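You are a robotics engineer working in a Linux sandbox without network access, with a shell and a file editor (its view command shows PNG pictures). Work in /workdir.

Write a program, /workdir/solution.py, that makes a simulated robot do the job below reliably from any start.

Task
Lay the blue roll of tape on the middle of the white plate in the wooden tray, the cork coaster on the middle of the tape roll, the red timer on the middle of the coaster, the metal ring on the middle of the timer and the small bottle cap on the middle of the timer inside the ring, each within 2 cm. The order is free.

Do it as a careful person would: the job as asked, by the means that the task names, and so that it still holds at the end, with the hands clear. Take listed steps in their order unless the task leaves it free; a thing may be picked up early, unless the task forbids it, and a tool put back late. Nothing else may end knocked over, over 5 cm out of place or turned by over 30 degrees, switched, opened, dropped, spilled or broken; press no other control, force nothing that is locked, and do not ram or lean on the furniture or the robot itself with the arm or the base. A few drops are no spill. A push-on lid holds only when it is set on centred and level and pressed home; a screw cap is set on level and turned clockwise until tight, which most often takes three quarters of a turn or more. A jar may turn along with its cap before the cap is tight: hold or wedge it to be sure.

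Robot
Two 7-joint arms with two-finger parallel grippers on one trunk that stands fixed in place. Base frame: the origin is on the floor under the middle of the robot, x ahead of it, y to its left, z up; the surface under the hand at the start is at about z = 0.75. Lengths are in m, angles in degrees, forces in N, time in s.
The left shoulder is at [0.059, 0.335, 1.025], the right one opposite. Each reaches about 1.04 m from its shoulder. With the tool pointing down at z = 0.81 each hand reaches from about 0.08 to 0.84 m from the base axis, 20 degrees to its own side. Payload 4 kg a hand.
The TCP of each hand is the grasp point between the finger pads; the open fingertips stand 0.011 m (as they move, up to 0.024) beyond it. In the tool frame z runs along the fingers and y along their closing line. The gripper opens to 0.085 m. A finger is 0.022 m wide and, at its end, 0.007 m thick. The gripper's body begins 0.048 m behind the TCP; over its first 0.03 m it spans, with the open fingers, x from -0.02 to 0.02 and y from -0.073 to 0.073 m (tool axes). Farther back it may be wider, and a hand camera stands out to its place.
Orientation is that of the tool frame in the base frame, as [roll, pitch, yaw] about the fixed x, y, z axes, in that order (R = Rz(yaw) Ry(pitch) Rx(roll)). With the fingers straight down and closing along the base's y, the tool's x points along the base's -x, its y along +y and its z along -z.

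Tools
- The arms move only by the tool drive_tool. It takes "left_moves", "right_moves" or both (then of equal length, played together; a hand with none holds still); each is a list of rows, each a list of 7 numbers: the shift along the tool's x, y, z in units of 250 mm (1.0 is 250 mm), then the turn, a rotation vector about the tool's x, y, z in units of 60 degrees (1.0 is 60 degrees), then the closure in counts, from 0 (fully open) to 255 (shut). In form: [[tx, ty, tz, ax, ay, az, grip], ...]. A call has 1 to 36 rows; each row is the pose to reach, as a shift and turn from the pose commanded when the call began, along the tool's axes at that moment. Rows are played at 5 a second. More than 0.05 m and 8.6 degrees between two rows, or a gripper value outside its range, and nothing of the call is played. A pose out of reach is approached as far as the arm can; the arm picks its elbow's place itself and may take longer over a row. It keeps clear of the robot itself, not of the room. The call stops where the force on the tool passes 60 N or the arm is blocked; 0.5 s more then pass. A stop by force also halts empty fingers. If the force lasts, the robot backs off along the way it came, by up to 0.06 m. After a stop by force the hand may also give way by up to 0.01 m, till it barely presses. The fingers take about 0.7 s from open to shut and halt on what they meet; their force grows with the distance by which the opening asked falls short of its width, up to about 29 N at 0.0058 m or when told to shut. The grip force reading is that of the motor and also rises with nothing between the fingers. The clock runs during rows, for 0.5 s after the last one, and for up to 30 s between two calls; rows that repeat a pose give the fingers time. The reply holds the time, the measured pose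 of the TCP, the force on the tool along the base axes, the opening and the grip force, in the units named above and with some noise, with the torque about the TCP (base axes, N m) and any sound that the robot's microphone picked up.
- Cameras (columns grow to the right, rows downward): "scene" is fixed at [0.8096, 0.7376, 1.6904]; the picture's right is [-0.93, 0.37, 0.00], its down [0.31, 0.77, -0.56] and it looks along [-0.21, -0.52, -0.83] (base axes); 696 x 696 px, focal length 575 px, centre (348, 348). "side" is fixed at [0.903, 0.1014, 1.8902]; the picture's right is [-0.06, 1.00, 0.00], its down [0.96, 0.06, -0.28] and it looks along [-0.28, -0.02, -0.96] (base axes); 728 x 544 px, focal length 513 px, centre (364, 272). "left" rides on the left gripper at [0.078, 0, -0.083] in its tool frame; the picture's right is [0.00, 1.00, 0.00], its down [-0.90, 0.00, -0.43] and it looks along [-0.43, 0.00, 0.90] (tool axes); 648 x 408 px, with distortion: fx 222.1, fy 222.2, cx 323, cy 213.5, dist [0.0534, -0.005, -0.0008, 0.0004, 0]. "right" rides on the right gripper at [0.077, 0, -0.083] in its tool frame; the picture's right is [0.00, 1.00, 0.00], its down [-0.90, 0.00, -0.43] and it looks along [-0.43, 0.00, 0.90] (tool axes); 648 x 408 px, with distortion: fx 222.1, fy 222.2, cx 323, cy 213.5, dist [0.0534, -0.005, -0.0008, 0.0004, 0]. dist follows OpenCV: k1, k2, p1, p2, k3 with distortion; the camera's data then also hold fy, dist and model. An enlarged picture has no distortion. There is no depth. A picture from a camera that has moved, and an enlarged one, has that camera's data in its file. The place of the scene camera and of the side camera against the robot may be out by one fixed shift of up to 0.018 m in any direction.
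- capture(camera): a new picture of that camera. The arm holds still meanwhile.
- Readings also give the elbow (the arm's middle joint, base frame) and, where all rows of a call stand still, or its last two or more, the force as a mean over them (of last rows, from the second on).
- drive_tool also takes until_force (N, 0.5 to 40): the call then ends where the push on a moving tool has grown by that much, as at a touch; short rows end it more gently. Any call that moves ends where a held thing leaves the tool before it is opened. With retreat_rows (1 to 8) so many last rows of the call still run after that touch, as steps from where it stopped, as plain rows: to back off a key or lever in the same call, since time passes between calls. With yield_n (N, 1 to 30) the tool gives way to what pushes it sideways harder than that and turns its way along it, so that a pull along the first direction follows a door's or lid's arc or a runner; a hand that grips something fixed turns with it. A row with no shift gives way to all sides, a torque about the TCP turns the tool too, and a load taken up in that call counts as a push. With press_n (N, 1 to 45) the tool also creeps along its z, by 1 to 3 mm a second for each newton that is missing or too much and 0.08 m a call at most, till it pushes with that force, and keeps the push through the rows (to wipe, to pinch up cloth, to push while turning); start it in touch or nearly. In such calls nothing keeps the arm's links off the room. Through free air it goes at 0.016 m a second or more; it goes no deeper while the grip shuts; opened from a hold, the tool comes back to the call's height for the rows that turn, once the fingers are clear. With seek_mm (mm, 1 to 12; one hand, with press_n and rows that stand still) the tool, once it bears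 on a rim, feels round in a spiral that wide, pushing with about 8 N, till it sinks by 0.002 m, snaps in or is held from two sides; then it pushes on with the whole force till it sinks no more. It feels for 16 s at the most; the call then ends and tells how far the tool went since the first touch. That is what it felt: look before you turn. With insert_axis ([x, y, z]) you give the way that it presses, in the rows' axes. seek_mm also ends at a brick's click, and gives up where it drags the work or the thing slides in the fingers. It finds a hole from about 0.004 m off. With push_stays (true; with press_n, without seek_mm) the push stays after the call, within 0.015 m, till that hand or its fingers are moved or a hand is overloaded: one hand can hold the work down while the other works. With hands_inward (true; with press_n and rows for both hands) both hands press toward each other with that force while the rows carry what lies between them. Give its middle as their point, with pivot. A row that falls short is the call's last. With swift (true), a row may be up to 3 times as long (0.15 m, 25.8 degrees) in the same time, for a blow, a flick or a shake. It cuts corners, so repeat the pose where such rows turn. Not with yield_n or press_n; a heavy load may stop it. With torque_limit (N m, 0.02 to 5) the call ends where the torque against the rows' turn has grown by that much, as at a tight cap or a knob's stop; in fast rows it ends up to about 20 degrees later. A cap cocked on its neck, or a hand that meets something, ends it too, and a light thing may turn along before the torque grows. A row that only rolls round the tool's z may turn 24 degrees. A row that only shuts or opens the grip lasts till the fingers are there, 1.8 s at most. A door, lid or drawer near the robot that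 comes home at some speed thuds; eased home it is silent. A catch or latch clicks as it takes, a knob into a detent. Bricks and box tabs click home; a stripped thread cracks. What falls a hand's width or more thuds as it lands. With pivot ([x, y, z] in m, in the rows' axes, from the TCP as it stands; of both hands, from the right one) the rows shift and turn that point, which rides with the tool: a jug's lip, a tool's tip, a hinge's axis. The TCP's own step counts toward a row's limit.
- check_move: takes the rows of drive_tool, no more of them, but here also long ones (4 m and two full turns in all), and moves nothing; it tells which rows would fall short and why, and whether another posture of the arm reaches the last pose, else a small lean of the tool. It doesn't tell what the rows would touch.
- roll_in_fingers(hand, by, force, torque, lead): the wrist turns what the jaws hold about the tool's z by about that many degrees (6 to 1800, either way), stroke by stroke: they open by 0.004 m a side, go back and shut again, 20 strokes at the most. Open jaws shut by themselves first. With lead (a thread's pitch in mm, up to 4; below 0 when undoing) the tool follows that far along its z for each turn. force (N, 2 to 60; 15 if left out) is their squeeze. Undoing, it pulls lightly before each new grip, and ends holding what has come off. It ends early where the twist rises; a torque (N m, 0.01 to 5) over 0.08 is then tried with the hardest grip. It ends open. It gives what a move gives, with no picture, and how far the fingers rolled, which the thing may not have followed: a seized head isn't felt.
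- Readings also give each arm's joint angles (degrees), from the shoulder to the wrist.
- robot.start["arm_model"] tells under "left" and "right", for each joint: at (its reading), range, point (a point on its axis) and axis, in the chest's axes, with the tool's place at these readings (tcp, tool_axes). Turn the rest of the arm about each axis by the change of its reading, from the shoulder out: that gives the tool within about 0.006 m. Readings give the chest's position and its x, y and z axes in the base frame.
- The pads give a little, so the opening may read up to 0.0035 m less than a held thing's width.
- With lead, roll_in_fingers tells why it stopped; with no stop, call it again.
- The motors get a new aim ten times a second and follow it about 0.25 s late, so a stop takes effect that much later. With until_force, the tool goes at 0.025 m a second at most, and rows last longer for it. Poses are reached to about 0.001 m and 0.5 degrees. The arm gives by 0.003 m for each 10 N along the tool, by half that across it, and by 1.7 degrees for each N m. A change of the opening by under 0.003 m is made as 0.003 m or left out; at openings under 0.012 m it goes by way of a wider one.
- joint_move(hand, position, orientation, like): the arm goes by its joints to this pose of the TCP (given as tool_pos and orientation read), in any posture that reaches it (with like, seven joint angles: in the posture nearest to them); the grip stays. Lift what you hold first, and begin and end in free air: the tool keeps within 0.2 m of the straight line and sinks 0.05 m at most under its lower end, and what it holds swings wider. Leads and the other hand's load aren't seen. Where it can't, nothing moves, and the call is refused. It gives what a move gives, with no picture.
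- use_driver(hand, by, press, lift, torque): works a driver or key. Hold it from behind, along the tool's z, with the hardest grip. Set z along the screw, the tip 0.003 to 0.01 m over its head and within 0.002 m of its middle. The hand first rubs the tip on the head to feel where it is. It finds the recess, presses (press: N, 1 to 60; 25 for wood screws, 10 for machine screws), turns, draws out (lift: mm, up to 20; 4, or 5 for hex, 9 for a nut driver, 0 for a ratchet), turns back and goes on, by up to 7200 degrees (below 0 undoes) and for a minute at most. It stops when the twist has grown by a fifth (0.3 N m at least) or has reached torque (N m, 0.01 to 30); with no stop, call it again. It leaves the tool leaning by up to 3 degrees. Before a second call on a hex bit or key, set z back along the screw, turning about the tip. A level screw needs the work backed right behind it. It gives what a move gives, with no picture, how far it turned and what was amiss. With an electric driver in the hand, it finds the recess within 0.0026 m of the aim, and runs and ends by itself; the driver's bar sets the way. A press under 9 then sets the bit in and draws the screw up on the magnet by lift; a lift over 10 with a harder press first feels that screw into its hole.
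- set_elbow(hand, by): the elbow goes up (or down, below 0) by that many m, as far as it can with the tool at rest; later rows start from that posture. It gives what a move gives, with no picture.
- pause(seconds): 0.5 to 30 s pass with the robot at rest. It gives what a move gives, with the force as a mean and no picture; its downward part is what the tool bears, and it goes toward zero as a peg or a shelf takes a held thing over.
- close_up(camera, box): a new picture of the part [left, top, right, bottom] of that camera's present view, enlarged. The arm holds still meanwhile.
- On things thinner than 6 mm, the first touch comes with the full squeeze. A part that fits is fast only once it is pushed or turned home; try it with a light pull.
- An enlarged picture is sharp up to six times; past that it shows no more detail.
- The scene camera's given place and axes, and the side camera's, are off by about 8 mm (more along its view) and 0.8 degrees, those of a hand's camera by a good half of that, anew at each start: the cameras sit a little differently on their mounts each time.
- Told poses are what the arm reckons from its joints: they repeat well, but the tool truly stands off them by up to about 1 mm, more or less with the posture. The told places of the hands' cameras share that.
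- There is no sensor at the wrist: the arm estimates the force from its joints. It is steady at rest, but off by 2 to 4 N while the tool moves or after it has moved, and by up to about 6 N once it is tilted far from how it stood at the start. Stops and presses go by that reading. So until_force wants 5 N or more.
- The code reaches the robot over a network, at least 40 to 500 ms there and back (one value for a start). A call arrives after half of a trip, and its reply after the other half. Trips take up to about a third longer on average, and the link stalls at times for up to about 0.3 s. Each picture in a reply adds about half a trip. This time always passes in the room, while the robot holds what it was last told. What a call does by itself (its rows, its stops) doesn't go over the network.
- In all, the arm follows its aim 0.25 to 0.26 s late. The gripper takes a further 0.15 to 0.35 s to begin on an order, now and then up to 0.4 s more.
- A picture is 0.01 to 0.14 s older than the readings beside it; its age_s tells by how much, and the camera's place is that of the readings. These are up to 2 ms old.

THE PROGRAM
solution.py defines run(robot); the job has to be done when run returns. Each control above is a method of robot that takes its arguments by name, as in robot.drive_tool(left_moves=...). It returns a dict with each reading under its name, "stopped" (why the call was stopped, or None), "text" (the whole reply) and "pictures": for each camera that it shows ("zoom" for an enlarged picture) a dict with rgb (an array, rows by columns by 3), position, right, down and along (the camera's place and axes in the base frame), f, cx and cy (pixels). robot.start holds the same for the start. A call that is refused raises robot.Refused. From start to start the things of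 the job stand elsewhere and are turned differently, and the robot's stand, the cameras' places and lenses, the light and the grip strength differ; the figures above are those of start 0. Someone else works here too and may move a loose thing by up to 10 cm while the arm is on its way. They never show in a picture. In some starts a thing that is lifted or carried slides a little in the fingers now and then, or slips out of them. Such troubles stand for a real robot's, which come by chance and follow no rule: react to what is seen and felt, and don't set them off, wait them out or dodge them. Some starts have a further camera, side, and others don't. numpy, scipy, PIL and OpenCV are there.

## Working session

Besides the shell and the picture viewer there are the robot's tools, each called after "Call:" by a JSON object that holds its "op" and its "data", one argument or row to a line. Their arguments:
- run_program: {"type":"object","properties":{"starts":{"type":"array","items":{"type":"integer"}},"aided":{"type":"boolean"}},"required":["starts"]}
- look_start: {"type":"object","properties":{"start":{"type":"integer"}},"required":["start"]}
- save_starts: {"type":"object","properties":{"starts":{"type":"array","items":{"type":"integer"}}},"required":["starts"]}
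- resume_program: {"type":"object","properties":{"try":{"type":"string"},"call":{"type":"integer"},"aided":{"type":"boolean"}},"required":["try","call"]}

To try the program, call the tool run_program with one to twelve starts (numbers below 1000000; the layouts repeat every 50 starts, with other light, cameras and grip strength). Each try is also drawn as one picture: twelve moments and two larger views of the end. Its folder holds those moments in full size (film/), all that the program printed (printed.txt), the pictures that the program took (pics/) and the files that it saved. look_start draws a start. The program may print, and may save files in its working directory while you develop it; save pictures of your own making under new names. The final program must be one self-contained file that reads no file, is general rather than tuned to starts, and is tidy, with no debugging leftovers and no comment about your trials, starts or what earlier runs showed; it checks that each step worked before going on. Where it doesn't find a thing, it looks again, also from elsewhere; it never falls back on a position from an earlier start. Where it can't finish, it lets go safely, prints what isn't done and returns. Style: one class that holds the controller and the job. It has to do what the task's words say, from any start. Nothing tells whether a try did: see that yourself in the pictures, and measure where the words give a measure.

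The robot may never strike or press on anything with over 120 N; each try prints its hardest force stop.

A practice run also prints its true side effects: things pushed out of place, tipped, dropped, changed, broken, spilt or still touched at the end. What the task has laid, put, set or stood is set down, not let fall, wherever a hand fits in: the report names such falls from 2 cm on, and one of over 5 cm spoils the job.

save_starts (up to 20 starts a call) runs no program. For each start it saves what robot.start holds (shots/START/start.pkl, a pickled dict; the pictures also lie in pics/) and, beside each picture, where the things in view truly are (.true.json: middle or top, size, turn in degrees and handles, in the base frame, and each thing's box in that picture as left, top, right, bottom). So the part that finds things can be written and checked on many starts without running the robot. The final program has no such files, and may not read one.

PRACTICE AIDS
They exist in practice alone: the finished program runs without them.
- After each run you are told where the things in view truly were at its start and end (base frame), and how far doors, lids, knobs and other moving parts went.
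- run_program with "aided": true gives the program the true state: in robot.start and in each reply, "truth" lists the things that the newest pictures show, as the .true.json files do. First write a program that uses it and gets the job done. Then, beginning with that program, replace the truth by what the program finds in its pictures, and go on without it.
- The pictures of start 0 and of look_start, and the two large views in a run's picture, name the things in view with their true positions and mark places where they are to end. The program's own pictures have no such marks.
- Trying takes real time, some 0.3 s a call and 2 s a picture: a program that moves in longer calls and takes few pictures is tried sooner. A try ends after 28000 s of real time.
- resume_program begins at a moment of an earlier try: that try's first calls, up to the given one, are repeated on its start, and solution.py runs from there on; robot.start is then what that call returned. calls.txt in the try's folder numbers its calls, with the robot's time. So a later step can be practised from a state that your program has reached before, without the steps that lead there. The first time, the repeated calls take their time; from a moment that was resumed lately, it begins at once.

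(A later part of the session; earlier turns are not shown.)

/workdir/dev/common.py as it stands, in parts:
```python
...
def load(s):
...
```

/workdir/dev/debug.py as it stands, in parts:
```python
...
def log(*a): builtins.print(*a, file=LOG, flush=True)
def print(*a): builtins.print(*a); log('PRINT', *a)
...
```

```bash
cd /workdir/runs; grep -n -A22 FORCED 012_start4/log.txt | cut -c1-210 | tail -60 | head -48; python3 -c "
import pickle;d=pickle.load(open('/workdir/shots/0/start.pkl','rb'));import pprint;pprint.pprint(d['arm_model']['right'],width=200)"
```

```text
56:FORCED tape wall [0.5891 0.2377 0.834 ]
57-PRINT Setback: the tape is not in the fingers
58-  #58 131 release/set_jaws l [0.5911, 0.2853, 0.8951] J[2, 28, -2, 105, -2, 28, 6] F[-0.4, -0.2, -0.1] w0.04  
59-  #59 133 rise/shift l [0.5907, 0.2852, 0.9501] J[2, 23, -2, 100, -1, 37, 5] F[-2.8, 0.4, -1.1] w0.04  
60-  #60 136 look_at/travel l [0.6829, 0.0249, 0.9494] J[24, 47, -4, 56, 4, 63, -2] F[-1.3, -1.1, -0.6] w0.0852  
61-  #61 137 look_at/travel l [0.6829, 0.0252, 0.9196] J[24, 48, -4, 59, 4, 58, -2] F[-2.7, -1.6, 0.4] w0.0852  
62-     v18 inspect/inspect/look_at plate ok sc 1.00 sh 1.00 gr -0.0 err 0.3 0.9 0.0 tilt None
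63-     v18 inspect/inspect/look_at tape NO sc 0.00 sh 0.00 gr 0.0 err 122.2 -244.8 -14.5 tilt 35
64-STACK ['plate'] [] cpu 3
65-  #63 138 rise/shift l [0.6833, 0.0249, 0.9505] J[24, 47, -4, 55, 4, 63, -2] F[1.0, -1.1, -0.7] w0.0852  
66-  #64 143 look_at/travel l [0.5321, 0.4161, 0.9719] J[-62, 39, -46, 93, -15, 58, 97] F[-0.3, -1.6, 1.8] w0.0852  
67-  #66 151 look_at/travel l [0.5081, 0.1683, 0.9718] J[88, 58, 89, 97, -26, 60, -57] F[-1.0, 0.4, 0.4] w0.0852  
68-  #68 154 look_at/travel l [0.5376, 0.2904, 1.0149] J[47, 21, 58, 98, -25, 57, 24] F[-0.2, -1.3, -1.5] w0.0852  
69-     seek 0.59 [0.5894 0.2484 0.7923] [-0.2958  0.4924  0.8186]
70-  #70 165 look_at/travel l [0.5505, 0.3531, 0.9506] J[-16, 32, 16, 97, -52, 71, 126] F[-1.4, 0.4, -0.2] w0.0852  
71-  #71 166 look_at/travel l [0.5502, 0.3529, 0.9202] J[-16, 35, 16, 99, -54, 68, 130] F[-1.5, -1.5, 0.4] w0.0852  
72-  #73 168 rise/shift l [0.5499, 0.3528, 0.9501] J[-16, 32, 16, 97, -52, 71, 126] F[-1.9, -2.0, 0.4] w0.0852  
73-  #74 174 look_at/travel l [0.5181, 0.1615, 0.9494] J[70, 36, 41, 99, -157, -53, 79] F[1.3, 0.1, 0.4] w0.0852  
74-  #75 175 look_at/travel l [0.5186, 0.1621, 0.9197] J[68, 38, 38, 100, -156, -49, 76] F[1.2, 1.2, 0.3] w0.0852  
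75-  #77 176 rise/shift l [0.5191, 0.1622, 0.95] J[68, 35, 37, 98, -155, -53, 77] F[1.2, 0.5, 1.0] w0.0852  
76-  #78 180 look_at/travel l [0.5365, 0.2572, 0.9502] J[-6, 21, -20, 104, -168, -42, 170] F[-1.4, -1.1, 0.6] w0.0852  
77-  #79 181 look_at/travel l [0.5359, 0.2562, 0.9398] J[-6, 22, -20, 104, -168, -41, 170] F[0.7, -0.7, 0.0] w0.0852  
78-     seek 0.58 [0.5886 0.2489 0.7929] [-0.3066  0.4754  0.8246]
{'at': [-5.19, 18.42, -42.18, 83.52, 12.34, 82.75, 142.9],
 'axis': [[0.0, 0.0, 1.0], [0.0905, 0.9959, 0.0], [-0.3147, 0.0286, -0.9488], [-0.5674, 0.7956, 0.2122], [-0.7916, -0.598, 0.1255], [-0.6028, 0.7979, 0.0001], [-0.0005, -0.0005, 1.0]],
 'point': [[0.06, -0.33, -0.1284], [0.0595, -0.3354, 0.0], [0.1251, -0.3477, 0.1996], [0.1877, -0.3487, 0.4006], [0.3491, -0.2189, 0.3758], [0.4328, -0.1555, 0.3625], [0.4328, -0.1552, 0.195]],
 'range': [[-175.0, 175.0], [-126.0, 126.0], [-175.0, 175.0], [2.0, 145.0], [-175.0, 175.0], [-117.0, 117.0], [-175.0, 175.0]],
 'slides': [False, False, False, False, False, False, False],
 'tcp': [0.4329, -0.1552, 0.053],
 'tool_axes': [[-1.0, 0.0006, -0.0005], [0.0006, 1.0, 0.0005], [0.0005, 0.0005, -1.0]]}
```

```bash
cd /workdir/runs; cat > /workdir/dev/js.py <<'E'
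import re,sys,glob,numpy as np,collections
for d in sorted(sum([glob.glob('/workdir/runs/'+p) for p in sys.argv[1:]],[])):
    try: t=open(d+'/log.txt').read()
    except: continue
    J=np.array([eval(m) for m in re.findall(r' J(\[[^\]]*\])',t)])
    if len(J): print(d.split('/')[-1].ljust(13),'min',J.min(0),'max',J.max(0), 'reach' if 'out of reach' in t else '')
E
python3 /workdir/dev/js.py '008*' '009*' '010*' '011*' '012*'
```

```text
009_start17   min [-41  10 -40  39 -44 -22 -67] max [ 53  62  49 131  33  78  67] 
009_start21   min [ -83   -2  -96   29 -136  -92  -79] max [ 81  77  56 135  26  82 163] 
009_start22   min [-46 -21 -42  34 -23 -11 -84] max [ 85  64  41 132  26  89  87] 
009_start9    min [-50 -15 -42  42 -47  -1 -66] max [ 67  59  39 130  28  86 147] 
010_start1    min [ -73    2  -60   36 -132  -21 -172] max [ 78  77  75 131 119  79 114] 
010_start13   min [-175  -65 -165   40 -120  -20  -94] max [ 82  70  72 130  22  84 156] 
010_start14   min [-42  11 -52  40 -26 -23 -67] max [ 70  71  50 131  20  80  63] 
010_start24   min [-166  -73 -113   39  -85   10  -67] max [160  64 115 125  86 102 104] 
010_start32   min [ -84    0  -96   32 -136  -92  -80] max [ 84  80  62 133  21  90 162] 
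010_start37   min [-166  -74 -117   36  -94   19  -70] max [163  66 135 120  68 102  84] 
010_start6    min [ -79    2  -95   36 -151  -91  -73] max [ 89  82  62 137  25  84 174] 
010_start8    min [-46 -15 -40  29 -26  -5 -65] max [ 66  72  63 130  23  89 122] 
011_start10   min [ -75  -21 -111   35 -125 -105  -64] max [ 48  63  50 131  25  87 149] reach
011_start2    min [-159 -113  -99   40 -144  -96 -110] max [ 77  75  93 129 144 106 172] 
011_start3    min [ -80  -95  -94   36 -137  -97 -150] max [175  73  95 131 143 104 164] reach
011_start4    min [ -79   -2 -107   36 -137 -107 -107] max [ 82  75  97 131 142  81 164] 
011_start5    min [-166 -101 -156   39 -136 -105 -170] max [162  71 109 133  63  94 163] 
011_start7    min [-165  -52 -161   39 -147 -107 -130] max [ 81  77  98 128 141  98 175] 
012_start11   min [ -80    1 -128   39 -152 -104 -115] max [ 77  98  89 133 113 104 176] reach
012_start12   min [-176  -98 -164   33 -119 -118 -175] max [129 104 156 132 145 100 160] reach
012_start4    min [ -75   -2 -143   36 -168 -111  -64] max [ 88  98  89 121  26  81 176] reach
012_start5    min [-175 -100 -156   37 -118   -3 -144] max [149  79 107 136  89 100 153] reach
```

```bash
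cd /workdir/runs; cat > /workdir/dev/js2.py <<'E'
import re,sys,glob,numpy as np,collections
def bad(J): return abs(J[0])>95 or abs(J[2])>90 or abs(J[4])>90 or J[5]<0 or abs(J[6])>150
for d in sorted(sum([glob.glob('/workdir/runs/'+p) for p in sys.argv[1:]],[])):
    try: t=open(d+'/log.txt').read()
    except: continue
    print('==',d.split('/')[-1]); last={}
    for l in t.splitlines():
        for h,p,J in re.findall(r' ([lr]) (\[[^\]]*\]) J(\[[^\]]*\])',l):
            J=eval(J); 
            if h in last and bad(J) and not bad(last[h][1]): print('  ',' '.join(l.split()[:3]),h,*last[h],'->',p,J)
            last[h]=(p,J)
E
python3 /workdir/dev/js2.py '009*' '010*' | cut -c1-200
```

```text
== 009_start17
   #103 211 pick/pick r [0.5458, -0.3176, 0.8803] [-8, 24, -11, 119, 18, 13, -16] -> [0.5454, -0.318, 0.7815] [3, 37, 3, 124, 19, -6, -19]
   #146 299 pick/pick l [0.5232, 0.3092, 0.8785] [-22, 24, -22, 127, -41, 4, 64] -> [0.5225, 0.309, 0.7789] [-33, 46, -38, 130, -36, -21, 66]
== 009_start21
   #52 120 pick/pick l [0.5382, 0.2219, 0.8804] [5, 23, -6, 124, -29, 4, 37] -> [0.5384, 0.2219, 0.7953] [-5, 38, -21, 127, -29, -16, 41]
   #60 133 pick/pick l [0.5456, 0.3175, 0.8808] [-18, 25, -12, 122, -52, 12, 79] -> [0.5447, 0.3173, 0.7805] [-37, 48, -42, 125, -48, -18, 86]
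   #119 257 pick/travel r [0.4469, -0.5438, 0.9494] [-74, 16, -34, 125, -44, 22, 83] -> [0.447, -0.5438, 0.8653] [-82, 35, -49, 131, -50, -2, 96]
== 009_start22
   #146 331 pick/pick l [0.4152, 0.0665, 0.8786] [81, 25, 40, 128, 22, 10, -61] -> [0.4146, 0.067, 0.7789] [78, 43, 38, 132, 17, -11, -64]
== 009_start9
   #125 259 pick/pick l [0.6699, 0.2992, 0.8774] [6, 34, 4, 102, -12, 14, 12] -> [0.669, 0.2998, 0.7772] [2, 46, -1, 105, -12, -1, 13]
== 010_start1
   #52 127 pick/pick l [0.8177, 0.4049, 0.8797] [11, 51, 33, 80, -71, 27, 59] -> [0.8172, 0.4047, 0.7794] [4, 59, 21, 82, -93, 17, 85]
   #76 176 pick/pick l [0.5524, 0.012, 0.8655] [62, 37, 34, 111, -63, 7, 39] -> [0.5522, 0.0109, 0.766] [35, 47, -6, 113, -51, -21, 34]
   #76 176 pick/pick r [0.4858, -0.1972, 0.8653] [49, 26, 17, 129, 81, 20, -130] -> [0.4856, -0.197, 0.766] [36, 43, 1, 131, 119, 32, -172]
   #103 223 pick/pick r [0.471, -0.4724, 0.8802] [-47, 24, -36, 123, 41, 22, -38] -> [0.4707, -0.4727, 0.7799] [-14, 34, 8, 129, 58, -6, -57]
   #125 270 pick/pick l [0.8117, 0.1822, 0.8769] [33, 54, 43, 80, -76, 31, 56] -> [0.8107, 0.1823, 0.777] [29, 62, 33, 81, -95, 22, 76]
   #142 303 hover/travel l [0.655, 0.2282, 0.9494] [42, 30, 46, 110, -79, 23, 72] -> [0.6547, 0.2281, 0.8776] [38, 38, 42, 114, -110, 24, 100]
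== 010_start13
   #52 112 pick/pick l [0.5887, 0.3497, 0.8803] [2, 27, 9, 117, -52, 11, 58] -> [0.5886, 0.3488, 0.7804] [-24, 44, -28, 120, -49, -17, 64]
   #89 177 pick/pick l [0.5628, 0.4449, 0.8804] [-10, 25, 8, 120, -56, 10, 62] -> [0.5629, 0.4451, 0.7801] [-38, 45, -32, 122, -49, -20, 65]
   #107 215 hover/travel r [0.3985, -0.5191, 1.0563] [-28, 11, 1, 92, 0, 77, 30] -> [0.3236, -0.1714, 0.9501] [-67, -32, -100, 120, -2, 51, -83]
   #113 224 pick/pick l [0.4876, -0.0279, 0.8654] [50, 32, 20, 113, -68, 18, 76] -> [0.4884, -0.0273, 0.7654] [49, 45, 18, 115, -118, 20, 124]
   #183 348 pick/pick l [0.4675, 0.1446, 0.8785] [26, 28, 31, 123, -75, 49, 132] -> [0.4675, 0.1447, 0.779] [22, 44, 26, 126, -96, 49, 156]
== 010_start14
   #75 150 pick/pick l [0.5145, 0.095, 0.8664] [58, 30, 27, 118, 19, 10, -53] -> [0.5143, 0.0954, 0.7655] [58, 46, 29, 121, 15, -7, -56]
   #75 150 pick/pick r [0.5104, -0.1233, 0.8661] [58, 29, 31, 121, 9, 8, -43] -> [0.5108, -0.123, 0.7654] [55, 44, 28, 124, 5, -9, -44]
   #99 191 hover/travel r [0.547, -0.3978, 0.9499] [30, 16, 38, 123, 3, 11, -22] -> [0.5474, -0.3979, 0.88] [22, 26, 29, 128, 0, -4, -22]
   #146 280 pick/pick l [0.4948, 0.2773, 0.8782] [-38, 28, -40, 127, -18, 10, 61] -> [0.4949, 0.2775, 0.779] [-34, 45, -36, 131, -14, -11, 63]
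== 010_start24
   #131 274 look_at/travel l [0.3516, 0.4764, 1.0307] [58, -24, 61, 119, 30, 62, -34] -> [0.6485, 0.4864, 1.0296] [133, -43, 115, 70, 45, 75, -27]
   #140 292 look_at/travel r [0.3522, -0.1933, 1.0288] [-64, -22, -62, 117, -29, 62, 38] -> [0.6476, -0.1825, 1.0301] [-137, -44, -112, 68, -48, 79, 32]
   #160 331 look_at/travel l [0.3516, 0.4759, 1.0298] [74, -37, 60, 119, 44, 74, -53] -> [0.6485, 0.4863, 1.0293] [130, -50, 101, 70, 57, 82, -32]
   #169 349 travel/rest r [0.352, -0.1925, 1.0296] [-77, -35, -60, 116, -42, 74, 54] -> [0.4001, -0.5196, 1.0294] [-160, -30, -100, 94, -30, 82, 64]
   #184 382 look_at/travel l [0.3521, 0.4767, 1.0293] [84, -48, 56, 119, 51, 86, -64] -> [0.6482, 0.4873, 1.0286] [130, -56, 90, 70, 67, 89, -37]
   #193 400 look_at/travel r [0.3518, -0.1939, 1.0296] [-77, -34, -60, 117, -42, 74, 55] -> [0.6485, -0.184, 1.0301] [-135, -49, -101, 68, -57, 85, 36]
   #213 439 look_at/travel l [0.3519, 0.4765, 1.0298] [84, -48, 55, 119, 51, 86, -64] -> [0.6481, 0.4867, 1.0298] [129, -57, 88, 70, 68, 90, -37]
   #222 457 look_at/travel r [0.3521, -0.194, 1.0307] [-87, -45, -55, 117, -49, 86, 66] -> [0.6478, -0.183, 1.0291] [-134, -55, -89, 68, -67, 92, 39]
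   #242 496 look_at/travel l [0.3523, 0.4766, 1.0297] [84, -48, 55, 119, 51, 86, -64] -> [0.6482, 0.4861, 1.0298] [130, -56, 90, 70, 67, 89, -37]
   #266 546 look_at/travel l [0.3521, 0.4769, 1.0293] [85, -49, 55, 119, 52, 87, -64] -> [0.6486, 0.4861, 1.0297] [130, -57, 88, 70, 68, 90, -37]
   #295 603 look_at/travel l [0.3521, 0.4772, 1.0293] [84, -48, 56, 119, 51, 86, -64] -> [0.6477, 0.4869, 1.0294] [129, -57, 89, 71, 68, 89, -37]
   #324 660 look_at/travel l [0.3515, 0.4767, 1.0297] [85, -49, 55, 119, 52, 87, -65] -> [0.648, 0.4868, 1.0291] [129, -57, 88, 71, 68, 90, -37]
== 010_start32
   #134 313 hover/travel r [0.4842, -0.5335, 0.9488] [-84, 24, -52, 124, -36, 12, 77] -> [0.4855, -0.533, 0.8659] [-82, 42, -55, 129, -32, -8, 81]
== 010_start37
   #136 263 travel/rest l [0.3517, 0.194, 1.0291] [78, -12, 44, 120, 13, 55, -13] -> [0.3993, 0.5199, 1.0295] [97, -24, 107, 97, 24, 76, 6]
   #139 270 look_at/travel r [0.3522, -0.193, 1.0301] [-56, -17, -61, 117, -24, 59, 30] -> [0.6481, -0.1837, 1.0298] [-138, -43, -114, 68, -47, 78, 32]
   #165 318 travel/rest l [0.3511, 0.1939, 1.0301] [95, -18, 54, 120, 21, 57, -24] -> [0.4003, 0.5202, 1.0289] [95, -34, 93, 97, 35, 82, -6]
   #168 325 look_at/travel r [0.3522, -0.1932, 1.0294] [-77, -34, -60, 117, -42, 74, 54] -> [0.6485, -0.1837, 1.0296] [-135, -49, -101, 68, -57, 84, 36]
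   #188 362 look_at/travel l [0.3511, 0.4768, 1.0294] [60, -26, 61, 119, 33, 63, -38] -> [0.6484, 0.4869, 1.0291] [132, -45, 112, 70, 47, 76, -27]
   #197 379 look_at/travel r [0.3519, -0.1923, 1.0298] [-90, -48, -53, 117, -51, 90, 69] -> [0.6485, -0.184, 1.0297] [-134, -56, -86, 68, -69, 94, 40]
   #217 416 look_at/travel l [0.3511, 0.476, 1.0296] [74, -38, 60, 119, 44, 74, -52] -> [0.6477, 0.4869, 1.0295] [130, -50, 100, 70, 58, 82, -33]
   #246 470 look_at/travel l [0.3512, 0.4767, 1.0298] [84, -49, 55, 119, 51, 87, -64] -> [0.6477, 0.4871, 1.0296] [130, -57, 89, 71, 68, 90, -37]
   #275 524 look_at/travel l [0.3514, 0.4766, 1.0296] [84, -48, 56, 119, 51, 86, -63] -> [0.648, 0.4871, 1.0301] [130, -56, 90, 70, 67, 89, -37]
   #284 541 look_at/travel r [0.3525, -0.1936, 1.0292] [-95, -53, -50, 117, -53, 98, 75] -> [0.6483, -0.1836, 1.03] [-134, -60, -79, 68, -76, 99, 42]
== 010_start6
   #50 120 pick/pick l [0.4726, 0.5096, 0.88] [-32, 21, 0, 124, -43, 18, 70] -> [0.4729, 0.5099, 0.7806] [-56, 42, -34, 127, -54, -11, 88]
   #69 166 hover/travel r [0.468, -0.5346, 0.95] [-66, 16, -24, 126, -67, 24, 106] -> [0.4683, -0.5341, 0.8652] [-63, 30, -22, 132, -113, 20, 159]
   #144 319 pick/pick l [0.4322, 0.2391, 0.8781] [-4, 23, 8, 124, -52, 43, 128] -> [0.4317, 0.2394, 0.7791] [-10, 39, 0, 128, -73, 31, 154]
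== 010_start8
   #52 110 pick/pick l [0.4621, 0.5198, 0.8805] [-22, 20, 7, 122, -18, 19, 26] -> [0.4622, 0.5195, 0.7797] [-32, 35, -7, 126, -21, -2, 31]
   #135 256 pick/pick r [0.5444, -0.4718, 0.8655] [-32, 28, -13, 116, -13, 14, 34] -> [0.5452, -0.4713, 0.7652] [-34, 43, -16, 119, -12, -3, 36]
```

```bash
cd /workdir/runs; cat /workdir/dev/ed.py; grep -h -B3 -A1 SIGHT 012_start*/log.txt | grep -v '#' | cut -c1-220 | grep -v '^--' | head -80
```

```text
class Ed:
    def __init__(s,f='main.py'): s.f=f; s.t=open(f).read()
    def rep(s,a,b,n=1):
        assert s.t.count(a)>=1 and (n==0 or s.t.count(a)==n),(s.t.count(a),a[:80]); s.t=s.t.replace(a,b)
    def between(s,a,b,new):
        i=s.t.index(a); j=s.t.index(b,i+1); s.t=s.t[:i]+new+s.t[j:]
    def save(s): open(s.f,'w').write(s.t)
     seek 0.57 [0.6303 0.3157 0.8182] [-0.1334 -0.1146  0.9844]
     v24 sight/sight/look_at tape NO sc 0.39 sh 0.29 gr 1.5 err 8.0 -8.5 -46.5 tilt 11
SIGHT tape [0.619  0.3559 0.8932] -> (array([0.6303, 0.3157, 0.8182]), array([-0.1334, -0.1146,  0.9844])) true [0.63  0.316 0.818] 11 err [ 0.3 -0.3  0.2]
CLASP tape ['left'] 0.018 0.039999999999999994 head 15 lean 20 roll -4 [0.6377 0.268  0.8296] land (10, array([-0.0028, -0.047 ,  0.0291]))
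     seek 0.45 [ 0.6772 -0.2111  0.7807] [-0.0153 -0.9937  0.1112]
     v48 sight/sight/look_at timer NO sc 0.16 sh 0.19 gr 0.3 err 3.0 -14.5 -14.0 tilt 90
SIGHT timer [ 0.6598 -0.1427  0.8954] -> (array([ 0.6772, -0.2111,  0.7807]), array([-0.0153, -0.9937,  0.1112])) true [ 0.675 -0.191  0.781] 90 err [ 2.4 -6.2 -1.9]
CLASP timer ['right'] 0.062 0.08399999999999999 head 89 lean 50 roll 1 [ 0.677  -0.2188  0.7871] land (-25, array([0.0042, 0.    , 0.0446]))
     seek 0.54 [0.4801 0.2149 0.7661] [-0.13    0.0489 -0.9903]
     v28 sight/sight/look_at tape ok sc 0.99 sh 1.00 gr 0.7 err -0.8 -1.4 0.5 tilt 0
SIGHT tape [0.5273 0.2212 0.8637] -> (array([0.4801, 0.2149, 0.7661]), array([ 0.13  , -0.0489,  0.9903])) true [0.481 0.216 0.762] 0 err [-0.9 -1.1  4.1]
CLASP tape ['left'] 0.018 0.039999999999999994 head -15 lean 10 roll -1 [0.4652 0.17   0.7813] land (20, array([-0.0055, -0.047 ,  0.0295]))
     seek 0.51 [ 0.4618 -0.3619  0.7813] [-0.9999  0.0105  0.0082]
     v85 sight/sight/look_at timer NO sc 0.18 sh 0.21 gr 0.4 err -13.9 5.1 -14.0 tilt 90
SIGHT timer [ 0.5896 -0.3361  0.864 ] -> (array([ 0.4618, -0.3619,  0.7813]), array([-0.9999,  0.0105,  0.0082])) true [ 0.478 -0.36   0.781] 90 err [-2.2 -2.1  0.2]
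CLASP timer ['left'] 0.062 0.08399999999999999 head -0 lean 50 roll 16 [ 0.4541 -0.3601  0.7875] land (-30, array([ 0.005 , -0.    ,  0.0446]))
     seek 0.58 [0.5886 0.2489 0.7929] [-0.3066  0.4754  0.8246]
     v24 sight/sight/look_at tape NO sc 0.64 sh 0.62 gr 4.4 err 0.4 -2.7 -29.5 tilt 35
SIGHT tape [0.591  0.285  0.8946] -> (array([0.5886, 0.2489, 0.7929]), array([-0.3066,  0.4754,  0.8246])) true [0.589 0.248 0.792] 35 err [-0.4  0.9  0.9]
CLASP tape ['left'] 0.018 0.039999999999999994 head -60 lean 30 roll -2 [0.6247 0.2794 0.808 ] land (-5, array([0.0014, 0.047 , 0.029 ]))
     seek 0.56 [0.4691 0.201  0.7658] [-0.114  -0.0246 -0.9932]
     v24 sight/sight/look_at tape ok sc 0.99 sh 1.00 gr 1.2 err -0.1 -0.3 0.5 tilt 0
SIGHT tape [0.5164 0.2226 0.8938] -> (array([0.4689, 0.2007, 0.7625]), array([0., 0., 1.])) true [0.469 0.201 0.762] 0 err [-0.1 -0.3  0.5]
PICK tape {'left': 1} 15 -18 -32 [0.4689 0.2007 0.75  ] [ 0.6792 -0.0474  0.765 ]
     seek 0.53 [ 0.3629 -0.1669  0.7822] [-0.9988 -0.0212  0.0449]
     v47 sight/sight/look_at timer NO sc 0.17 sh 0.19 gr 0.3 err -15.2 -6.9 -14.0 tilt 90
SIGHT timer [ 0.5118 -0.1716  0.8934] -> (array([ 0.3629, -0.1669,  0.7822]), array([-0.9988, -0.0212,  0.0449])) true [ 0.382 -0.167  0.781] 90 err [-5.2  0.4  0.6]
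CLASP timer ['left'] 0.062 0.08399999999999999 head 1 lean 50 roll -1 [ 0.3552 -0.1672  0.7886] land (-30, array([0.005 , 0.    , 0.0437]))
     seek 0.56 [0.7046 0.1434 0.7634] [ 0.0461 -0.195   0.9797]
     v70 sight/sight/look_at cap ok sc 0.98 sh 1.00 gr 0.7 err 0.9 -0.6 0.5 tilt 180
SIGHT cap [0.697  0.1624 0.9105] -> (array([0.7039, 0.1424, 0.7655]), array([0., 0., 1.])) true [0.703 0.143 0.765] 180 err [ 0.9 -0.6  0.5]
PICK cap {'right': 0} 40 82 25 [0.7039 0.1424 0.759 ] [ 0.6775 -0.0491  0.8585]
     seek 0.28 [ 0.7605 -0.0207  0.759 ] [-0.9229 -0.3841  0.0245]
SIGHT ring [0.591  0.1918 0.9183] -> None true [0.914 0.263 0.772] 90 err None
     seek 0.46 [1.0019 0.3244 0.8371] [ 0.8333 -0.0334  0.5518]
     v91 sight/sight/look_at ring NO sc 0.31 sh 0.21 gr -1.2 err 94.0 65.4 -8.0 tilt 90
SIGHT ring [0.965 0.251 0.75 ] -> (array([1.0019, 0.3244, 0.8371]), array([ 0.8333, -0.0334,  0.5518])) true [0.914 0.263 0.772] 90 err [87.9 61.4 65.1]
CLASP ring ['left'] 0.046 0.068 head -1 lean 60 roll -2 [0.9905 0.3244 0.8436] land (-30, array([0.0066, 0.    , 0.0358]))
     seek 0.53 [1.0062 0.2779 0.8334] [ 0.8148 -0.0191  0.5794]
     v99 sight/sight/look_at ring NO sc 0.29 sh 0.29 gr 0.6 err 103.9 5.1 -8.0 tilt 90
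SIGHT ring [0.9908 0.3246 0.8453] -> (array([1.0062, 0.2779, 0.8334]), array([ 0.8148, -0.0191,  0.5794])) true [0.914 0.263 0.772] 90 err [92.2 14.9 61.4]
CLASP ring ['left'] 0.046 0.068 head -1 lean 60 roll -1 [0.9948 0.2778 0.84  ] land (-30, array([ 0.0066, -0.    ,  0.0361]))
     seek 0.47 [1.0011 0.3102 0.8385] [-0.8487  0.0193 -0.5285]
     v107 sight/sight/look_at ring NO sc 0.33 sh 0.33 gr 1.9 err 99.6 55.3 -8.0 tilt 90
SIGHT ring [0.9954 0.2781 0.8518] -> (array([1.0011, 0.3102, 0.8385]), array([ 0.8487, -0.0193,  0.5285])) true [0.914 0.263 0.772] 90 err [87.1 47.2 66.5]
CLASP ring ['left'] 0.046 0.068 head -1 lean 60 roll -1 [0.9897 0.3102 0.845 ] land (-30, array([ 0.0066, -0.    ,  0.0354]))
     seek 0.52 [1.0062 0.2622 0.8339] [-0.8211  0.0129 -0.5707]
     v115 sight/sight/look_at ring NO sc 0.33 sh 0.49 gr 1.7 err 75.9 -5.1 -8.0 tilt 90
SIGHT ring [0.9899 0.31   0.8464] -> (array([1.0062, 0.2622, 0.8339]), array([ 0.8211, -0.0129,  0.5707])) true [0.914 0.263 0.772] 90 err [92.2 -0.8 61.9]
CLASP ring ['left'] 0.046 0.068 head -0 lean 60 roll -1 [0.9948 0.2622 0.8405] land (-30, array([0.0066, 0.    , 0.036 ]))
     seek 0.48 [1.0067 0.3061 0.8356] [-0.8454  0.0164 -0.5338]
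     v123 sight/sight/look_at ring NO sc 0.36 sh 0.37 gr 2.1 err 103.5 47.4 -8.0 tilt 90
SIGHT ring [1.0062 0.2622 0.8339] -> (array([1.0067, 0.3061, 0.8356]), array([ 0.8454, -0.0164,  0.5338])) true [0.914 0.263 0.772] 90 err [92.7 43.1 63.6]
CLASP ring ['left'] 0.046 0.068 head -1 lean 60 roll -1 [0.9954 0.3061 0.8422] land (-30, array([0.0066, 0.    , 0.0355]))
```

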